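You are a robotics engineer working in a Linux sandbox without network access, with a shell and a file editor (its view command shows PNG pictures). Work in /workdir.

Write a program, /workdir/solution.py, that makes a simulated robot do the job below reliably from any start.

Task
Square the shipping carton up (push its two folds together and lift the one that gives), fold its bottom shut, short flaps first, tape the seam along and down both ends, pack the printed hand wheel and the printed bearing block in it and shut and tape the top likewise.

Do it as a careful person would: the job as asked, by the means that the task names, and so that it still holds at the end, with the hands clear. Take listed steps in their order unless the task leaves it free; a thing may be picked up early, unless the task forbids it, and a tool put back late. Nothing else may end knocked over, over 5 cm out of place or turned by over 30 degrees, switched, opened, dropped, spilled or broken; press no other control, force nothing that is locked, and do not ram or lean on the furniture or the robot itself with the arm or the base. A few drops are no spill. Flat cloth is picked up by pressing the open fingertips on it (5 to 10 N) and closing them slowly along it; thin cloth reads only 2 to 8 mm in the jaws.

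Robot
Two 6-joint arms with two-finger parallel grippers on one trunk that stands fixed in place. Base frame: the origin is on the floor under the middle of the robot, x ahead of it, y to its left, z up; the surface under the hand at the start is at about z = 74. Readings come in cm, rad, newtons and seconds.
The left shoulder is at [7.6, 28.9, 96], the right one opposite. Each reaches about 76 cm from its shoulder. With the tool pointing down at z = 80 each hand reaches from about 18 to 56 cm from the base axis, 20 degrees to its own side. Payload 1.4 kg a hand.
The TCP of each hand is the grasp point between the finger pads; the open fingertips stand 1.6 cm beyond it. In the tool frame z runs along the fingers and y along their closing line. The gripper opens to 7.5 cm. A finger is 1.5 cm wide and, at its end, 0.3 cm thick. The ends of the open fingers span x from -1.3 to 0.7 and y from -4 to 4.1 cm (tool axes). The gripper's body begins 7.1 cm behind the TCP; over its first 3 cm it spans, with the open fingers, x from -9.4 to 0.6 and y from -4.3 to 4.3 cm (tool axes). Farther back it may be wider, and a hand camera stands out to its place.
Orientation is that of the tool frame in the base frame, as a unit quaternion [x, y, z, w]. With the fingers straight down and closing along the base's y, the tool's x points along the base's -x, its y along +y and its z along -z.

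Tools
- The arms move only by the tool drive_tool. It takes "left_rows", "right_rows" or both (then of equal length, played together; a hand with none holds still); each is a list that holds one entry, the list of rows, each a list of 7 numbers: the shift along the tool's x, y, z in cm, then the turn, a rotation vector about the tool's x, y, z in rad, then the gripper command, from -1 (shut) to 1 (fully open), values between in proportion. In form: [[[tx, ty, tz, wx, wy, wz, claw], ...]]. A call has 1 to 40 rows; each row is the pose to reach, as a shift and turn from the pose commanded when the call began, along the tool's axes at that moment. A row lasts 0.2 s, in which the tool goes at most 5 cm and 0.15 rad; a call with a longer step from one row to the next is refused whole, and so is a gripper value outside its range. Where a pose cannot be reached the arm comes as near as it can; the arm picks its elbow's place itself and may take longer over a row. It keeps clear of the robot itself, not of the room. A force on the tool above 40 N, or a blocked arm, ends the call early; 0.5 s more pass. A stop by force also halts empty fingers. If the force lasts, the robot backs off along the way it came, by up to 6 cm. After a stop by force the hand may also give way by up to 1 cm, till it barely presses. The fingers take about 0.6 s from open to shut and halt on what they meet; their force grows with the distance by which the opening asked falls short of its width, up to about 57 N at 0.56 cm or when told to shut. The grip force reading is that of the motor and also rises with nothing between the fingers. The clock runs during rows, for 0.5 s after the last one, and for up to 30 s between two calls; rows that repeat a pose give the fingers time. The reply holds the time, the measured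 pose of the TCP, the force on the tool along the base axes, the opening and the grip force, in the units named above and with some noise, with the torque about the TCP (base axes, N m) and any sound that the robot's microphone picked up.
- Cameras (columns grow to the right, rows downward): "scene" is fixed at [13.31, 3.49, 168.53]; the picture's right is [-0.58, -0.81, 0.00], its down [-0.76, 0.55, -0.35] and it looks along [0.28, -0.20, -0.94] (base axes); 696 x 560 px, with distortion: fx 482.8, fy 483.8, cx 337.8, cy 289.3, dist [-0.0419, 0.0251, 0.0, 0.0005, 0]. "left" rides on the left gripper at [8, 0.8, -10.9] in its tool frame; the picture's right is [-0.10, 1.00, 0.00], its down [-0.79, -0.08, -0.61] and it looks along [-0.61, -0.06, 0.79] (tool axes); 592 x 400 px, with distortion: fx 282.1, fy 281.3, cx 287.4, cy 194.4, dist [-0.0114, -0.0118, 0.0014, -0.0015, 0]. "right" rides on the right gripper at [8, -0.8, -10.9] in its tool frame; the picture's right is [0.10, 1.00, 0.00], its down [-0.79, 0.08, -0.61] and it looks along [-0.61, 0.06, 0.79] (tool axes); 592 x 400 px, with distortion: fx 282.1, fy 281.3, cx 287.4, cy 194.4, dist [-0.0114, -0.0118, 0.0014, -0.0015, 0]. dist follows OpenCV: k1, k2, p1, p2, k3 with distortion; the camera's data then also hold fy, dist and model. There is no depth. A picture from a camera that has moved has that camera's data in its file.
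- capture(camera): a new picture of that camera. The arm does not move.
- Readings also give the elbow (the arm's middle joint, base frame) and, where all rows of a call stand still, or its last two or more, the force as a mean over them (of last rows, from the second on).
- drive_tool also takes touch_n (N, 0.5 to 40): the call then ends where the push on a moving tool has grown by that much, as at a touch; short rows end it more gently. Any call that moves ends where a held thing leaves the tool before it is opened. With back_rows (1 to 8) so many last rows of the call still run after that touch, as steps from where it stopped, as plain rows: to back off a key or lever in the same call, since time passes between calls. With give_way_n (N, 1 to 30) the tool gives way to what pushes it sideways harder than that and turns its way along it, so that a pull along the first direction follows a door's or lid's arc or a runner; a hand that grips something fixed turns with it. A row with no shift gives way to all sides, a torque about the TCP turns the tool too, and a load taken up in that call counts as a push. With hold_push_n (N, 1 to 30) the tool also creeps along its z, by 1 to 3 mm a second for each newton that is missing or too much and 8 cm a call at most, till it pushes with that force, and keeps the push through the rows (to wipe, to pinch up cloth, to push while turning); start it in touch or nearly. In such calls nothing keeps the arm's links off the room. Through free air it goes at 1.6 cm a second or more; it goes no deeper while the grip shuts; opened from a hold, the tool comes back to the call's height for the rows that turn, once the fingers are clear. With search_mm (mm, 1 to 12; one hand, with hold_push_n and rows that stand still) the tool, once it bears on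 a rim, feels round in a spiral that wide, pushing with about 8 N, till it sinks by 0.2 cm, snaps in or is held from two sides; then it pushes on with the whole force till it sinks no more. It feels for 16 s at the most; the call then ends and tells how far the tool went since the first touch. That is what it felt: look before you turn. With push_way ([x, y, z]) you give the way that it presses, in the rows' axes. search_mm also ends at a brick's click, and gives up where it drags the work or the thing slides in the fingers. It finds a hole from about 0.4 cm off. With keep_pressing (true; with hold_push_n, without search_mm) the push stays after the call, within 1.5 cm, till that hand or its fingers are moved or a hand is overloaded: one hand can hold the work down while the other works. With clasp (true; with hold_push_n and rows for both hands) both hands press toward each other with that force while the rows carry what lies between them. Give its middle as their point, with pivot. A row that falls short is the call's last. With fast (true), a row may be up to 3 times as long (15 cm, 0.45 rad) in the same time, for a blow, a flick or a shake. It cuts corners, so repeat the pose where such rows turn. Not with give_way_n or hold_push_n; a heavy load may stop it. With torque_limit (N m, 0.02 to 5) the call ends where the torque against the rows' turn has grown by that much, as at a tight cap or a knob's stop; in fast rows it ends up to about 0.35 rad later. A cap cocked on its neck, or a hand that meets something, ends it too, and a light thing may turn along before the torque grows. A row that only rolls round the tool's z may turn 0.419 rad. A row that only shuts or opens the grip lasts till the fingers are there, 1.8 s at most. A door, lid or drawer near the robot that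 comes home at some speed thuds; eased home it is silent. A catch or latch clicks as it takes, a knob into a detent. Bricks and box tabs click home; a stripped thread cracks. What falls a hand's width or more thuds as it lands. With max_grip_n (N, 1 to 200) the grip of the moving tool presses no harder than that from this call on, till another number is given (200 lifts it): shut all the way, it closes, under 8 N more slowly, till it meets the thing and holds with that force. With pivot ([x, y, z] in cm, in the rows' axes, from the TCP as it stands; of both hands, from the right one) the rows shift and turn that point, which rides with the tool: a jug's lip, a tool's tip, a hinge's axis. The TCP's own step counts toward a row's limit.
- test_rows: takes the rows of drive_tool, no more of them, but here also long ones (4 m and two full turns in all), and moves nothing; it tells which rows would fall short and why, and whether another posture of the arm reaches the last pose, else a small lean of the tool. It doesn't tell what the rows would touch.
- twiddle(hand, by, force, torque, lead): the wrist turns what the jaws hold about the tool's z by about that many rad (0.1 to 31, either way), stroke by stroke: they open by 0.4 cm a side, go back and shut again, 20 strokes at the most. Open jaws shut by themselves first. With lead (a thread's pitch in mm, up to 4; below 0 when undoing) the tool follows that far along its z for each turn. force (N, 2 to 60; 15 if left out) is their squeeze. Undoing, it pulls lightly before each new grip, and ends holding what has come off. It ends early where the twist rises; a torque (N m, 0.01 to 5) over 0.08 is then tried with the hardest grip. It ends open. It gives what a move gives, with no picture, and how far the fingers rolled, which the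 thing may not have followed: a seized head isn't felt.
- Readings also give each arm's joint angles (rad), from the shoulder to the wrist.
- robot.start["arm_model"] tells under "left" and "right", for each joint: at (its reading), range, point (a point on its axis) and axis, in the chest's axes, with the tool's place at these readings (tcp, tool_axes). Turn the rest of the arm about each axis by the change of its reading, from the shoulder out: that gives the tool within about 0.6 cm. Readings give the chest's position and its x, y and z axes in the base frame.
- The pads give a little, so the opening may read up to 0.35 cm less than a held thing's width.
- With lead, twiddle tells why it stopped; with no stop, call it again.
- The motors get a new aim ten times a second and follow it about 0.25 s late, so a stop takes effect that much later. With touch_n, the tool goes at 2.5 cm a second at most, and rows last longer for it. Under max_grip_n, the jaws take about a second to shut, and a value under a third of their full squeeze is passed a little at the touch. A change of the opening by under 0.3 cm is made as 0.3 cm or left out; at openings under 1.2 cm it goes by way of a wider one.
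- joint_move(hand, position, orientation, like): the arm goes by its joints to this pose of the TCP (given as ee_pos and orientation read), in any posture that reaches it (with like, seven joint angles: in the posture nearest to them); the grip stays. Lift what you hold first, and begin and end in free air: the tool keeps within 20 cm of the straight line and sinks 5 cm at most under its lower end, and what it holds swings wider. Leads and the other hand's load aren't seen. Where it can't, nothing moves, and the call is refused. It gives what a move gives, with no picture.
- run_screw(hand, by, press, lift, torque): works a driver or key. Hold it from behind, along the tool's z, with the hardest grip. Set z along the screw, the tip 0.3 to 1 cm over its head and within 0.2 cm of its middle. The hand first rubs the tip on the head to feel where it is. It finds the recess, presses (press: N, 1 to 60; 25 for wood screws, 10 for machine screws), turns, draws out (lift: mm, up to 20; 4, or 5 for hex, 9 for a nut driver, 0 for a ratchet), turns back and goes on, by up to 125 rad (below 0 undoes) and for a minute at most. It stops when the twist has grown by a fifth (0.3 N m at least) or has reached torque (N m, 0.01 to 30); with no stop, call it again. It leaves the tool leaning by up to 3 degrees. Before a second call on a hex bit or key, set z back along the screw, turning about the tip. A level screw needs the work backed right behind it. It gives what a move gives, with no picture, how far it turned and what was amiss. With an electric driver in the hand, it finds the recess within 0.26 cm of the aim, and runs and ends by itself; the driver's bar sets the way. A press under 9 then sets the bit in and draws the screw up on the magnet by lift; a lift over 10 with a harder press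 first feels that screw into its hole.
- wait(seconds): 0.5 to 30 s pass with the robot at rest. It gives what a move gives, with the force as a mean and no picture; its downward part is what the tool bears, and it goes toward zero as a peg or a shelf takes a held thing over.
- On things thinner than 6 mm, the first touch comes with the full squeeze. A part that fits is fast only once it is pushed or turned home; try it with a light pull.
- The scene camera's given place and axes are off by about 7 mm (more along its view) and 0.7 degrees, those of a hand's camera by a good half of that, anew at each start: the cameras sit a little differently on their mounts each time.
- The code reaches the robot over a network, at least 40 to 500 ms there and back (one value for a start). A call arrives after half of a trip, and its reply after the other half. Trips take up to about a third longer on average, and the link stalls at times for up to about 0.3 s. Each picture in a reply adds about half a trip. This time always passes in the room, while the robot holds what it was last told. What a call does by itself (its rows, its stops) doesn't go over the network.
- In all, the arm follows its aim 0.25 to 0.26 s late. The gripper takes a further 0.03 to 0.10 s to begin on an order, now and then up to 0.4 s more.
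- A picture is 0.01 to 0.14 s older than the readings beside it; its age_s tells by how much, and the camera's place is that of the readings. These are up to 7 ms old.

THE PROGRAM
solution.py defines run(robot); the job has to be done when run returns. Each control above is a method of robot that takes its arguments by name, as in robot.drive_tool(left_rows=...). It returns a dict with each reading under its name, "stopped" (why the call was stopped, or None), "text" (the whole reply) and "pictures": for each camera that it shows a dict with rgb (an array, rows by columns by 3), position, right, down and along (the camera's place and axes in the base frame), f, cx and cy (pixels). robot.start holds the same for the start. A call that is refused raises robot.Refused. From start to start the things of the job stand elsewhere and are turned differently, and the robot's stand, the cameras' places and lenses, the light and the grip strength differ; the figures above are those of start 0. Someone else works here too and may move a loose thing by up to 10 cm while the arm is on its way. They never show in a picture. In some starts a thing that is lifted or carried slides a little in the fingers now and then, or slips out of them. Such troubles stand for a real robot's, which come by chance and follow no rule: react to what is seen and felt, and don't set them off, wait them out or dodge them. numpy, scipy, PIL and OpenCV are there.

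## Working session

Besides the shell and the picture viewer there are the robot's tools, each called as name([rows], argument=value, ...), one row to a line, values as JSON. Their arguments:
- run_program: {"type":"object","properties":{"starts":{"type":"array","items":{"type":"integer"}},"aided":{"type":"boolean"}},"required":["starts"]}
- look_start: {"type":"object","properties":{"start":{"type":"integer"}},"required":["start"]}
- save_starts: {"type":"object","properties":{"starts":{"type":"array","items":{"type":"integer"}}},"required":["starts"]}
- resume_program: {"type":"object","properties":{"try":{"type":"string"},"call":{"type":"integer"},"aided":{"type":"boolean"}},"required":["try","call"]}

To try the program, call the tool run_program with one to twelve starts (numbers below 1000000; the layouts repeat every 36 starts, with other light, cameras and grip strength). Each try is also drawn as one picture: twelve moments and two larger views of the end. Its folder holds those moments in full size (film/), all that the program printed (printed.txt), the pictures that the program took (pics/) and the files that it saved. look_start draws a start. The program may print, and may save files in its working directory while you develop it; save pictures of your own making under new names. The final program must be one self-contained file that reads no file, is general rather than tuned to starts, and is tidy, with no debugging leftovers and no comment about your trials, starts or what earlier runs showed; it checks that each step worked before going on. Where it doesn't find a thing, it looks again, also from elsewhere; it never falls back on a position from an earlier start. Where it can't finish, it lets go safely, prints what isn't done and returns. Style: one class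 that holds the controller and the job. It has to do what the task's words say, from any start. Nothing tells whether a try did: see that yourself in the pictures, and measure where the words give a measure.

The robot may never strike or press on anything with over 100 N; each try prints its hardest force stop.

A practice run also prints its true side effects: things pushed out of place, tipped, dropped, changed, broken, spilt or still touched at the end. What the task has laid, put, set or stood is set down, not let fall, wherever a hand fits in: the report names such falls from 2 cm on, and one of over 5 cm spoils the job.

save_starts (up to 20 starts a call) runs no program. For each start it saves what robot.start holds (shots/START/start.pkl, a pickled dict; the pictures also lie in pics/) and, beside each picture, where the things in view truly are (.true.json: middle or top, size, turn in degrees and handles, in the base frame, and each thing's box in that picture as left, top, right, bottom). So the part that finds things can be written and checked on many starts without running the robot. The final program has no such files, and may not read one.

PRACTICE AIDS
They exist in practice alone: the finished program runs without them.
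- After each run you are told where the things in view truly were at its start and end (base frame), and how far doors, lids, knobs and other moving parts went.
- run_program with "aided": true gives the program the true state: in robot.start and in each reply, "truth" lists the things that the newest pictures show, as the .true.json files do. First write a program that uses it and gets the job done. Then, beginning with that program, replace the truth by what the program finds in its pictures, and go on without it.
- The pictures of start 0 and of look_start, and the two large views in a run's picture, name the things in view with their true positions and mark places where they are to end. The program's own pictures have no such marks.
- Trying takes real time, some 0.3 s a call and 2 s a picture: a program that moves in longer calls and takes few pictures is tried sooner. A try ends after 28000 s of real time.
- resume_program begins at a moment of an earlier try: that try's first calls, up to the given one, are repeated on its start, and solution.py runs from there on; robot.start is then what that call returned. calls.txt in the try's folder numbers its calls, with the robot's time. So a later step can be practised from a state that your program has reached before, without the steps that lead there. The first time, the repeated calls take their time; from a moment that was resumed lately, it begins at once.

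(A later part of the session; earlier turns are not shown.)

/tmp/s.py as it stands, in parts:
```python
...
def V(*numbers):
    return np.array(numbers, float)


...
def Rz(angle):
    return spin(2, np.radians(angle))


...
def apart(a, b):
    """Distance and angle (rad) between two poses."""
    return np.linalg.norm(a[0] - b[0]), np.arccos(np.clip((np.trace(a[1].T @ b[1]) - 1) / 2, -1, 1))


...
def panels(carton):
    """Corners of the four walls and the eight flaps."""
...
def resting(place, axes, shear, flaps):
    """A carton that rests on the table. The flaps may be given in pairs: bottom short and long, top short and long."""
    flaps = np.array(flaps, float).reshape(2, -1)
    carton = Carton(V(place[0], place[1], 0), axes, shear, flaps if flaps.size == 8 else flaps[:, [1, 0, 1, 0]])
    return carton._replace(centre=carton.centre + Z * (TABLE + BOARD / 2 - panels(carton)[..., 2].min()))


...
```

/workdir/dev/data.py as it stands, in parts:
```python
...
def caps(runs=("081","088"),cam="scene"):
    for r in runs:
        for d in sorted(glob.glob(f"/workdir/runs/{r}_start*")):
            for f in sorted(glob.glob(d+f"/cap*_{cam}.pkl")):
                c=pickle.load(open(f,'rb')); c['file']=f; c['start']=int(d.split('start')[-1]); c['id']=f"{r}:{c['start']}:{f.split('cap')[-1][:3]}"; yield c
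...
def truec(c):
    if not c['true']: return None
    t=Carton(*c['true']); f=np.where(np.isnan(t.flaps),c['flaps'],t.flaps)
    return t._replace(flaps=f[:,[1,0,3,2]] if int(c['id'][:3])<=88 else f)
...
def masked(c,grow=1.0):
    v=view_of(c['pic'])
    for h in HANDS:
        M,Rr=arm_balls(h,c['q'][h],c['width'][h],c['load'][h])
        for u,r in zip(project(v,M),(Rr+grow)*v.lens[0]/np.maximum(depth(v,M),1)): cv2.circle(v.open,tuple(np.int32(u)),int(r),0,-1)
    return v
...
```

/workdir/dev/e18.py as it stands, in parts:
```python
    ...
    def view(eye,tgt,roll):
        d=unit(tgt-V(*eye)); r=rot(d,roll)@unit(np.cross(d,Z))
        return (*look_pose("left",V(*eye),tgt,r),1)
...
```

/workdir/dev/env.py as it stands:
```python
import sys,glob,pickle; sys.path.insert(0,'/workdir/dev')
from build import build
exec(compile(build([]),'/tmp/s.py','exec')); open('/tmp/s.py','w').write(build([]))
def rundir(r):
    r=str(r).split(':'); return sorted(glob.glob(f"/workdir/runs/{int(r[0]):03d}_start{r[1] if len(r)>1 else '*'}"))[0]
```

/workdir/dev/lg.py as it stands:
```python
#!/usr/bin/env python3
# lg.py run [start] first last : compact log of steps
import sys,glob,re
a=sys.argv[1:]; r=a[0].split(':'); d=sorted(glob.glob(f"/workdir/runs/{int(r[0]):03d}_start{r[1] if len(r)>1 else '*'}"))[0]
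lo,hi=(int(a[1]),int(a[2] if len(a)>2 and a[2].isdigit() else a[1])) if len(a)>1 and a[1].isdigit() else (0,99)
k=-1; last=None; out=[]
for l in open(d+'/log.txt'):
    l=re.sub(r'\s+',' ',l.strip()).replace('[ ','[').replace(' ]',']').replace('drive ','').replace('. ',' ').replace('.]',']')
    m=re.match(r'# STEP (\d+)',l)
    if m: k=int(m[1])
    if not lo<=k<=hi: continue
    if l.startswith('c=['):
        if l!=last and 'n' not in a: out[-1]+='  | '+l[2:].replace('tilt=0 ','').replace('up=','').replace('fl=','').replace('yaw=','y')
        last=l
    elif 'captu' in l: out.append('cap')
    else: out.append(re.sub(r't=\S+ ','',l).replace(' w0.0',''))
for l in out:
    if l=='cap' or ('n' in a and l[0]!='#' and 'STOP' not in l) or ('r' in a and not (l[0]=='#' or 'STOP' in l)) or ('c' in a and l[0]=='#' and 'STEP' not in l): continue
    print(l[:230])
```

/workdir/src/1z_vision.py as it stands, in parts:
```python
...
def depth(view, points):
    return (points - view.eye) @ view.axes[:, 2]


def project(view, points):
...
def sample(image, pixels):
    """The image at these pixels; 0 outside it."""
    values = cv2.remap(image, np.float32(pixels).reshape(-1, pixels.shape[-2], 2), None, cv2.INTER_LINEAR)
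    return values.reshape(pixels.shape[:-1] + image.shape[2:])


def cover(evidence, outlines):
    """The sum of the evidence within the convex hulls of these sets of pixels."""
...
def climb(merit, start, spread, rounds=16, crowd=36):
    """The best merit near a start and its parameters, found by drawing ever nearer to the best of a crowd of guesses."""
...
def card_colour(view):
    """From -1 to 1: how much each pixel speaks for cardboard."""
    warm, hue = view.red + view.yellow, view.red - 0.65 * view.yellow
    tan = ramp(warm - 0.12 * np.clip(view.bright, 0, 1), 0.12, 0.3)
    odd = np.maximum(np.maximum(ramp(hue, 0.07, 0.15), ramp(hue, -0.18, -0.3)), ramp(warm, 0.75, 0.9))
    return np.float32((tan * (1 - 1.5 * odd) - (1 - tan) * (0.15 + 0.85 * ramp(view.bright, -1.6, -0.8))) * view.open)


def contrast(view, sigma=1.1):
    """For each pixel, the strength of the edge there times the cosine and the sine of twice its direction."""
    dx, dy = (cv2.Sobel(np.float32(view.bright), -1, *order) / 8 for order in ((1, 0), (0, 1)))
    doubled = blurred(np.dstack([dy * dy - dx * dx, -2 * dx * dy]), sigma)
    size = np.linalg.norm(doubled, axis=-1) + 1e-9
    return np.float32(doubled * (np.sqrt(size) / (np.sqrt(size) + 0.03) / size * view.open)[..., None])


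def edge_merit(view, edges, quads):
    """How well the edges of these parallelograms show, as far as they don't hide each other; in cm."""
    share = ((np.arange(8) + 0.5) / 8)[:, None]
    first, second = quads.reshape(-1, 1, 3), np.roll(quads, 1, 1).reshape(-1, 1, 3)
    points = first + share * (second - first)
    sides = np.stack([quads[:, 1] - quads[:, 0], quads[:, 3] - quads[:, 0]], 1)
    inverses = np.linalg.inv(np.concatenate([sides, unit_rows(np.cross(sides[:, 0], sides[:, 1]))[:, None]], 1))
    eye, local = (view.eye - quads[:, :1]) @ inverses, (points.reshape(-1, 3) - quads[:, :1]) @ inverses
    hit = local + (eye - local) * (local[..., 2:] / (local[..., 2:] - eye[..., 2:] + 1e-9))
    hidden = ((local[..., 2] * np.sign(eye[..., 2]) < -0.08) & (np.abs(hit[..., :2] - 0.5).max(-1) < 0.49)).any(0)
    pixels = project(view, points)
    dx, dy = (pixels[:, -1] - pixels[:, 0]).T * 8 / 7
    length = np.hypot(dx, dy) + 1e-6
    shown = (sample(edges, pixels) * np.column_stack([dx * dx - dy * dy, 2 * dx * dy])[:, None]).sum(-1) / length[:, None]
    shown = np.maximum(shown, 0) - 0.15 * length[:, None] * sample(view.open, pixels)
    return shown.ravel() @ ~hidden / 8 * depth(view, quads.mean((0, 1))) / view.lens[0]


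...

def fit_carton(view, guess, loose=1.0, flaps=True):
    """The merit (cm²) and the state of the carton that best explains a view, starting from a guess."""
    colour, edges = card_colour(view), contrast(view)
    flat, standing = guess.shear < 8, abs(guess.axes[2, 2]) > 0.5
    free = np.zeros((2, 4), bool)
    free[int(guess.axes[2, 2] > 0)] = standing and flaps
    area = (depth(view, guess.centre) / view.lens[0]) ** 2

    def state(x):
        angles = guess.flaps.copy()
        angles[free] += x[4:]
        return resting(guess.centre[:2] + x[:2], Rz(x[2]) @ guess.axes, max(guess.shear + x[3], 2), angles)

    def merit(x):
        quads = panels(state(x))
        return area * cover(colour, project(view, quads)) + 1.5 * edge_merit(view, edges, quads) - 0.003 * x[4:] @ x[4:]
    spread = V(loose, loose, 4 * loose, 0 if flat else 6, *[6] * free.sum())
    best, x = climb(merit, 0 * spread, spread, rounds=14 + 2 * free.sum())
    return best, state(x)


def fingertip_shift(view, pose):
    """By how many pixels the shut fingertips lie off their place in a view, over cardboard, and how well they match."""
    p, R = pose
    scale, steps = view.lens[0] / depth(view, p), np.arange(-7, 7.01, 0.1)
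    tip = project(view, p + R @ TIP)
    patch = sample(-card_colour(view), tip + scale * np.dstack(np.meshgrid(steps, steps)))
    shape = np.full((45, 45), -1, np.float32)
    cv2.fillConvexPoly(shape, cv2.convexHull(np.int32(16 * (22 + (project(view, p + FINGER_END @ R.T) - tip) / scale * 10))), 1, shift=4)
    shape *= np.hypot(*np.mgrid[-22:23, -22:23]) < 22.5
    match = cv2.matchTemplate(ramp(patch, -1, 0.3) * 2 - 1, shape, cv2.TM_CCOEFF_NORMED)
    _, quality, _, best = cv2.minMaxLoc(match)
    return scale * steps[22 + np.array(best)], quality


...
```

```bash
cd /workdir && cat > /tmp/e.py <<'EOF'
import re
s=open('/workdir/src/1z_vision.py').read()
a=s.index('def fit_carton'); b=s.index('def fingertip_shift')
s=s[:a]+'''def carton_judge(view):
    """A function that tells how well a state of the carton explains the view, in cm²."""
    colour, edges = card_colour(view), contrast(view)

    def judge(carton):
        quads, size = panels(carton), depth(view, carton.centre) / view.lens[0]
        return size ** 2 * cover(colour, project(view, quads)) + 1.5 * size * edge_merit(view, edges, quads)
    return judge


def fit_carton(judge, guess, loose=1.0, flaps=True):
    """The merit and the state of the carton that does best before a judge, starting from a guess."""
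    up = int(guess.axes[2, 2] > 0)
    free = [] if not flaps or not standing(guess) else [0, 2] if guess.flaps[up, ::2].min() > 35 else [0, 1, 2, 3]

    def state(x):
        angles = guess.flaps.copy()
        angles[up, free] += x[4:]
        return resting(guess.centre[:2] + x[:2], Rz(x[2]) @ guess.axes, np.clip(guess.shear + x[3], 2, 178), angles)

    def merit(x):
        return judge(state(x)) - np.minimum(0.005 * x[4:] ** 2, 6).sum()
    best, x = climb(merit, np.zeros(4 + len(free)), (loose, loose, 4 * loose, 6 * (guess.shear > 8), *[0] * len(free)), 12)
    if free:
        for k in 2 * list(range(len(free))):
            x = max((np.r_[x[:4 + k], angle - guess.flaps[up, free[k]], x[5 + k:]] for angle in range(-30, 121, 6)), key=merit)
        best, x = climb(merit, x, (0.3, 0.3, 1.5, 3, *[3] * len(free)), 12)
    return best, state(x)


def standing(carton):
    return abs(carton.axes[2, 2]) > 0.5


def misfit(view, carton):
    """The share of the carton's outline that isn't cardboard, plus the share of a rim round it that is."""
    colour, quads = card_colour(view), project(view, panels(carton))
    grown = (quads[:, :, None] + 2 * view.lens[0] / depth(view, carton.centre) * V(*product((-1, 1), (-1, 1)))).reshape(12, -1, 2)
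    tan, whole = np.maximum(colour, 0), cover(view.open, quads) + 1
    return cover(np.maximum(-colour, 0), quads) / whole + (cover(tan, grown) - cover(tan, quads)) / whole


'''+s[b:]
s=s.replace('''    """How well the edges of these parallelograms show, as far as they don't hide each other; in cm."""''','''    """How well the edges of these parallelograms show, as far as they don't hide each other; in pixels."""''')
s=s.replace("return shown.ravel() @ ~hidden / 8 * depth(view, quads.mean((0, 1))) / view.lens[0]","return shown.ravel() @ ~hidden / 8")
open('/workdir/src/1z_vision.py','w').write(s)
EOF
python3 /tmp/e.py
cat > dev/tc2.py <<'EOF'
exec(open('/workdir/dev/data.py').read())
import time,multiprocessing as mp
cv2.setNumThreads(1)
SH=pickle.load(open('/workdir/dev/shifts.pkl','rb'))
def ideal(t):
    k=np.argmax(abs(t.axes[2])); R=Rot.align_vectors([Z],[t.axes[:,k]*np.sign(t.axes[2,k])])[0].as_matrix()@t.axes
    return resting(t.centre,R,t.shear,np.where(abs(t.flaps-90)<8,90,np.where(abs(t.flaps-50)<8,52,np.where(t.flaps<8,0,t.flaps))))
def job(a):
    c,prev=a; v=masked(c); v=v._replace(lens=v.lens+V(0,0,*SH[c['id'][:-4]])); t=truec(c); g=ideal(t); J=carton_judge(v); up=int(g.axes[2,2]>0)
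    clear=sample(v.open,project(v,panels(t))).mean(); o=dict(id=c['id'],k=c['k'],clear=clear)
    if clear>.9:
        m,f=fit_carton(J,g._replace(centre=g.centre+V(1,1,0))); o.update(m=m,e=np.linalg.norm(f.centre-t.centre),sh=f.shear-t.shear,fl=(f.flaps-t.flaps)[up]*standing(g),mis=misfit(v,f))
        p=ideal(prev); m2,f2=fit_carton(J,p); o.update(m2=m2,mis2=misfit(v,f2),same=apart(f2,f)[1]<.15 and apart(f2,f)[0]<1.5 and abs(f2.flaps-f.flaps).max()<20 and abs(f2.shear-f.shear)<6)
    else:
        m,f=fit_carton(J,g,.2,False); m2,f2=fit_carton(J,g,4,False); o.update(gain=m2-m,d=apart(f,f2)[0])
        g=g._replace(centre=g.centre+V(3,-4,0)); m,f=fit_carton(J,g,.2,False); m2,f2=fit_carton(J,g,4,False); o.update(gain2=m2-J(g),gain0=0)
    return o
if __name__=="__main__":
    cs=[];last=None
    for c in caps(sys.argv[1].split(',')):
        t=truec(c)
        if t is None or c['k']==0: last=t; continue
        cs.append((c,last or t)); last=t
    with mp.Pool(2) as p: res=p.map(job,cs)
    A=[r for r in res if 'm' in r]; B=[r for r in res if 'gain' in r]
    print(len(A),'misfit',np.percentile([r['mis'] for r in A],[50,90,100]).round(2).tolist(),'wrong',np.percentile([r['mis2'] for r in A if not r['same']],[0,10,50]).round(2).tolist())
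    for r in A:
        if r['e']>.6 or abs(r['sh'])>3.5 or abs(r['fl']).max()>14 or r['mis']>.15 or not r['same'] and (r['m2']>r['m']-10): print(r['id'],r['k'],f"e{r['e']:.1f} sh{r['sh']:.0f}",r['fl'].round(),f"m{r['m']:.0f} {r['m2']:.0f} mis{r['mis']:.2f} {r['mis2']:.2f}",r['same'])
    print(len(B),'gain',sorted([(int(r['gain']),round(float(r['d']),1)) for r in B])[-8:],'moved',np.percentile([r['gain2'] for r in B],[0,10,50]))
EOF
time python3 dev/tc2.py 088
```

```text
100 misfit [0.04, 0.08, 0.27] wrong [0.03, 0.07, 0.19]
088:12:408 20 e0.3 sh1 [-91.  -1. -80.  -1.] m502 496 mis0.05 0.05 False
088:12:417 22 e0.4 sh-2 [  5.  -1. -79.  -1.] m496 496 mis0.06 0.06 True
088:17:104 6 e0.2 sh-0 [-1. -2.  1.  2.] m805 796 mis0.06 0.06 False
088:17:226 10 e4.2 sh-271 [14. -7. -9. -4.] m234 459 mis0.27 0.12 False
088:17:410 20 e0.2 sh-2 [ 2. -6. -2. -4.] m355 343 mis0.15 0.15 True
088:17:419 22 e0.3 sh-2 [ 2. -6. -4. -4.] m355 356 mis0.15 0.15 True
088:2:134 8 e0.3 sh0 [-1. -4. -7. -4.] m769 761 mis0.06 0.06 False
088:2:233 10 e0.2 sh-0 [-54.  -5.  -0.  -8.] m565 564 mis0.15 0.14 True
088:2:331 18 e0.1 sh2 [-1. -6.  3.  2.] m624 634 mis0.08 0.08 False
088:20:116 6 e0.2 sh0 [  1. -15.  -2.   9.] m660 653 mis0.03 0.03 True
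088:20:428 20 e0.2 sh4 [-77.  -5.   3.  -5.] m485 485 mis0.09 0.08 False
088:20:437 22 e0.2 sh3 [-10.  -5.   3.  -5.] m485 484 mis0.09 0.09 False
088:27:096 5 e0.2 sh1 [ 0.  1.  0. -1.] m639 632 mis0.03 0.03 False
088:4:079 4 e0.6 sh2 [-0.  0.  0.  0.] m968 968 mis0.05 0.05 True
088:4:093 4 e0.6 sh-0 [ 0. -2.  1.  1.] m734 257 mis0.04 0.43 False
088:4:105 5 e0.7 sh-1 [ 2. -2. -1.  1.] m831 827 mis0.03 0.03 True
71 gain [(0, 0.0), (0, 0.0), (0, 0.1), (0, 0.1), (0, 0.1), (0, 0.2), (0, 0.4), (0, 1.4)] moved [ 52.4 116.2 204.7]
real	2m22.428s
user	4m35.285s
sys	0m0.565s
```

```bash
cd /workdir && sed -i 's/np.minimum(0.005 \* x\[4:\] \*\* 2, 6).sum()/np.minimum(0.015 * x[4:] ** 2, 14).sum()/' src/1z_vision.py && sed -i 's/^        m,f=fit_carton(J,g,.2,False); m2.*$/        o.update(gain=0,d=0)/; s/^        g=g._replace(centre=g.centre+V(3,-4,0)).*$/        o.update(gain2=0)/; s/^        t=truec(c)$/        t=truec(c); t=t if t and 0<t.shear<180 else None/' dev/tc2.py && time python3 dev/tc2.py 081,088
```

```text
187 misfit [0.04, 0.08, 0.15] wrong [0.02, 0.04, 0.18]
081:0:133 8 e0.2 sh-0 [ -0. -16.  -2.   3.] m581 586 mis0.11 0.13 True
081:0:288 16 e0.1 sh1 [-1. -1.  1.  2.] m653 653 mis0.06 0.05 False
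088:17:410 20 e0.3 sh-2 [ 2. -6. -3. -4.] m355 328 mis0.15 0.15 True
088:17:419 22 e0.3 sh-2 [ 2. -6. -4. -4.] m355 355 mis0.15 0.15 True
088:2:233 10 e0.2 sh1 [ 2. -5. -1. -8.] m567 555 mis0.15 0.14 False
088:20:428 20 e0.2 sh4 [-7. -5.  3. -5.] m486 463 mis0.09 0.08 False
088:20:437 22 e0.2 sh4 [-11.  -5.   3.  -5.] m484 484 mis0.09 0.09 True
088:4:079 4 e0.6 sh2 [-0.  0.  0.  0.] m968 968 mis0.05 0.05 True
088:4:093 4 e0.6 sh0 [ 0. -2.  2.  1.] m734 257 mis0.04 0.43 False
088:4:105 5 e0.8 sh-1 [ 2. -2. -1.  1.] m829 828 mis0.03 0.03 True
136 gain [(0, 0.0), (0, 0.0), (0, 0.0), (0, 0.0), (0, 0.0), (0, 0.0), (0, 0.0), (0, 0.0)] moved [0. 0. 0.]
real	2m51.474s
user	5m31.199s
sys	0m2.267s
```

```bash
cd /workdir && grep -h -A1 "TEXT\|STOP" runs/088_start4/log.txt runs/088_start27/log.txt runs/088_start7/log.txt | cut -c1-700 | head -14; cat runs/088_start27/printed.txt | tail -5 | cut -c1-600; python3 dev/lg.py 88:27 10 10 c | cut -c1-160| head -20; python3 dev/lg.py 88:7 2 2 c | cut -c1-130| tail -8
```

```text
  # TEXT right hand out of reach, approached as far as the arm can: row 1 (row 1: the arm can't take that pose from this posture; short by 0.0 cm and 0.087 rad)
        c=[44.9 -7.6 87. ] up=-t yaw=89 tilt=6 sh=60 fl=0 0 -1 1|-1 2 -0 0
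--
  # TEXT left hand out of reach, approached as far as the arm can: row 6 (row 6: the arm would meet the other arm; short by 0.4 cm and 0.0 rad)
        c=[42.5 -7.9 86.4] up=-t yaw=92 tilt=0 sh=89 fl=11 0 11 1|-1 -0 - 1
--
[167] drive t=483.0 r6 [ 51.5 -26.4 110. ] F[-1.3  1.1 -0.1] w0.0 heard: thud STOP stopped in row 6 (right hand): the held thing left the tool; the commanded pose is now the measured one
        c=[41.6 -9.1 86.4] up=-t yaw=156 tilt=0 sh=89 fl=92 85 - 81|-0 2 - -0
--
[44] drive t=93.6 l4 [30.  13.  82.5] F[ 1.1 -0.3  0.4] w3.4  STOP stopped in row 4 (left hand): the held thing left the tool; the commanded pose is now the measured one
        c=[45.3 -9.5 74.7] up=+b yaw=-14 tilt=0 sh=3 fl=0 -0 0 0|0 0 - 0
edge 24.5 side 24.25 foot 61.5 gun Thing(centre=array([ 46.6, -44.1,  76.9]), yaw=10.0)
st 42,-7,-25 44,-1,-13 [167] drive t=483.0 r6 [ 51.5 -26.4 110. ] F[-1.3  1.1 -0.1] w0.0 heard: thud STOP stopped in row 6 (right hand): the held thing left the tool; the commanded pose is now the measured one
        c=[41.6 -9.1 86.4] up=-t yaw=156 tilt=0 sh=89 fl=92 85 - 81|-0 2 - -0
FAIL 10 tape call 167: Trouble('stopped in row 6 (right hand): the held thing left the tool; the commanded pose is now the measured one') @ tape:1208 > feel_for_carton:1254 > follow:320 > play:1388 > play:307
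# STEP 10 tape
[151] l11 [30.1 48.1 97.1] F[2.1 0.7 1.8] w1.54  | [41.3 -8.6 86.4] -t y156 sh=88 - 53 94 -|- 0 0 -
[152] r27 [34.7 -47.4 84.3] F[1.2 -1 -0.6] w6.47
cap  | [41.3 -8.5 86.4] -t y156 sh=88 91 53 94 -|- 0 - -
[154] r8 [35.4 -46.8 76.5] F[0.1 0 0.7] w6.47  | [41.3 -8.5 86.4] -t y155 sh=-272 91 53 94 -|-0 0 - -
[155] r5 [35.4 -46.8 76.4] F[0 -1.1 3.6] w2.18
[156] r7 [35.7 -46.7 83.5] F[-1.3 0.9 -4.3] w2.18  | [41.3 -8.5 86.4] -t y156 sh=88 91 53 94 -|- 0 - -
[157] l17 [37.9 -6.8 100.1] F[-1.7 1.8 -0.7] w7.5  | [41.3 -8.5 86.4] -t y156 sh=88 91 53 94 53|-0 0 - -
cap  | [41.3 -8.5 86.4] -t y156 sh=87 91 53 - 53|-0 0 - 2
[159] l15 [36.7 -5.6 92.2] F[-1.4 2 20.7] w5.01  | [41 -8.3 86.4] -t y156 sh=89 92 90 - 86|-0 1 - 0
[160] r40 [47.9 -24.1 113.1] F[-0.3 -0.5 -4.8] w2.18  | [41 -8.4 86.4] -t y156 sh=89 92 90 - 86|-0 2 - 0
[161] r10 [47.3 -18.1 117.7] F[0.7 0 -3.5] w2.18
[162] r4 [47.2 -18.1 115.9] F[2.7 0.2 -2.5] w2.18
[163] r5 [47 -18.4 113.5] F[3.5 -0.7 1.5] w2.18  | [41 -8.4 86.4] -t y156 sh=89 92 90 - 86|-0 2 - -0
[164] r6 [44.5 -24.5 115.4] F[-3.8 4.8 -7.4] w2.18
[165] r9 [44.4 -24.5 109.6] F[0.5 -0.6 -3.7] w2.18
[166] r5 [45.1 -21.9 109.8] F[2 -4.6 -2.1] w2.18  | [41 -8.4 86.4] -t y156 sh=89 92 90 - 86|-0 2 - 0
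[167] r6 [51.5 -26.4 110] F[-1.3 1.1 -0.1] heard: thud STOP stopped in row 6 (right hand): the held thing left the tool; the commanded pose is now the measured 
cap  | [41.6 -9.1 86.4] -t y156 sh=89 92 85 94 81|-0 2 - -0
[36] l6 [37 -1.5 80.3] F[1.1 0.7 -1.6] r6 [53.5 -19.3 80.3] F[0.1 0.2 -2.2]  | [45.3 -9.5 74.7] +b y-14 sh=3 0 -0 0 0|0 0 - 0
[37] l11 [48.1 30 97.8] F[0.6 0.2 -0.6] r11 [48.1 -30.2 86] F[-3.5 0.1 -0.4]
[39] r9 [30.1 -48 97] F[1.3 -1.1 0.8]
[40] l9 [28.9 12.5 82.5] F[-0.5 0.6 0.5] w7.49
[42] l6 [29.9 12.9 76.7] F[-1 0.2 0.9] w7.49
[43] l5 [30 13 76.5] F[-0.4 0.1 0.3] w5.02
[44] l4 [30 13 82.5] F[1.1 -0.3 0.4] w3.4 STOP stopped in row 4 (left hand): the held thing left the tool; the commanded pose is n
cap  | [45.3 -9.6 74.6] +b y-14 tilt=1 sh=3 0 -0 0 0|0 0 - -
```

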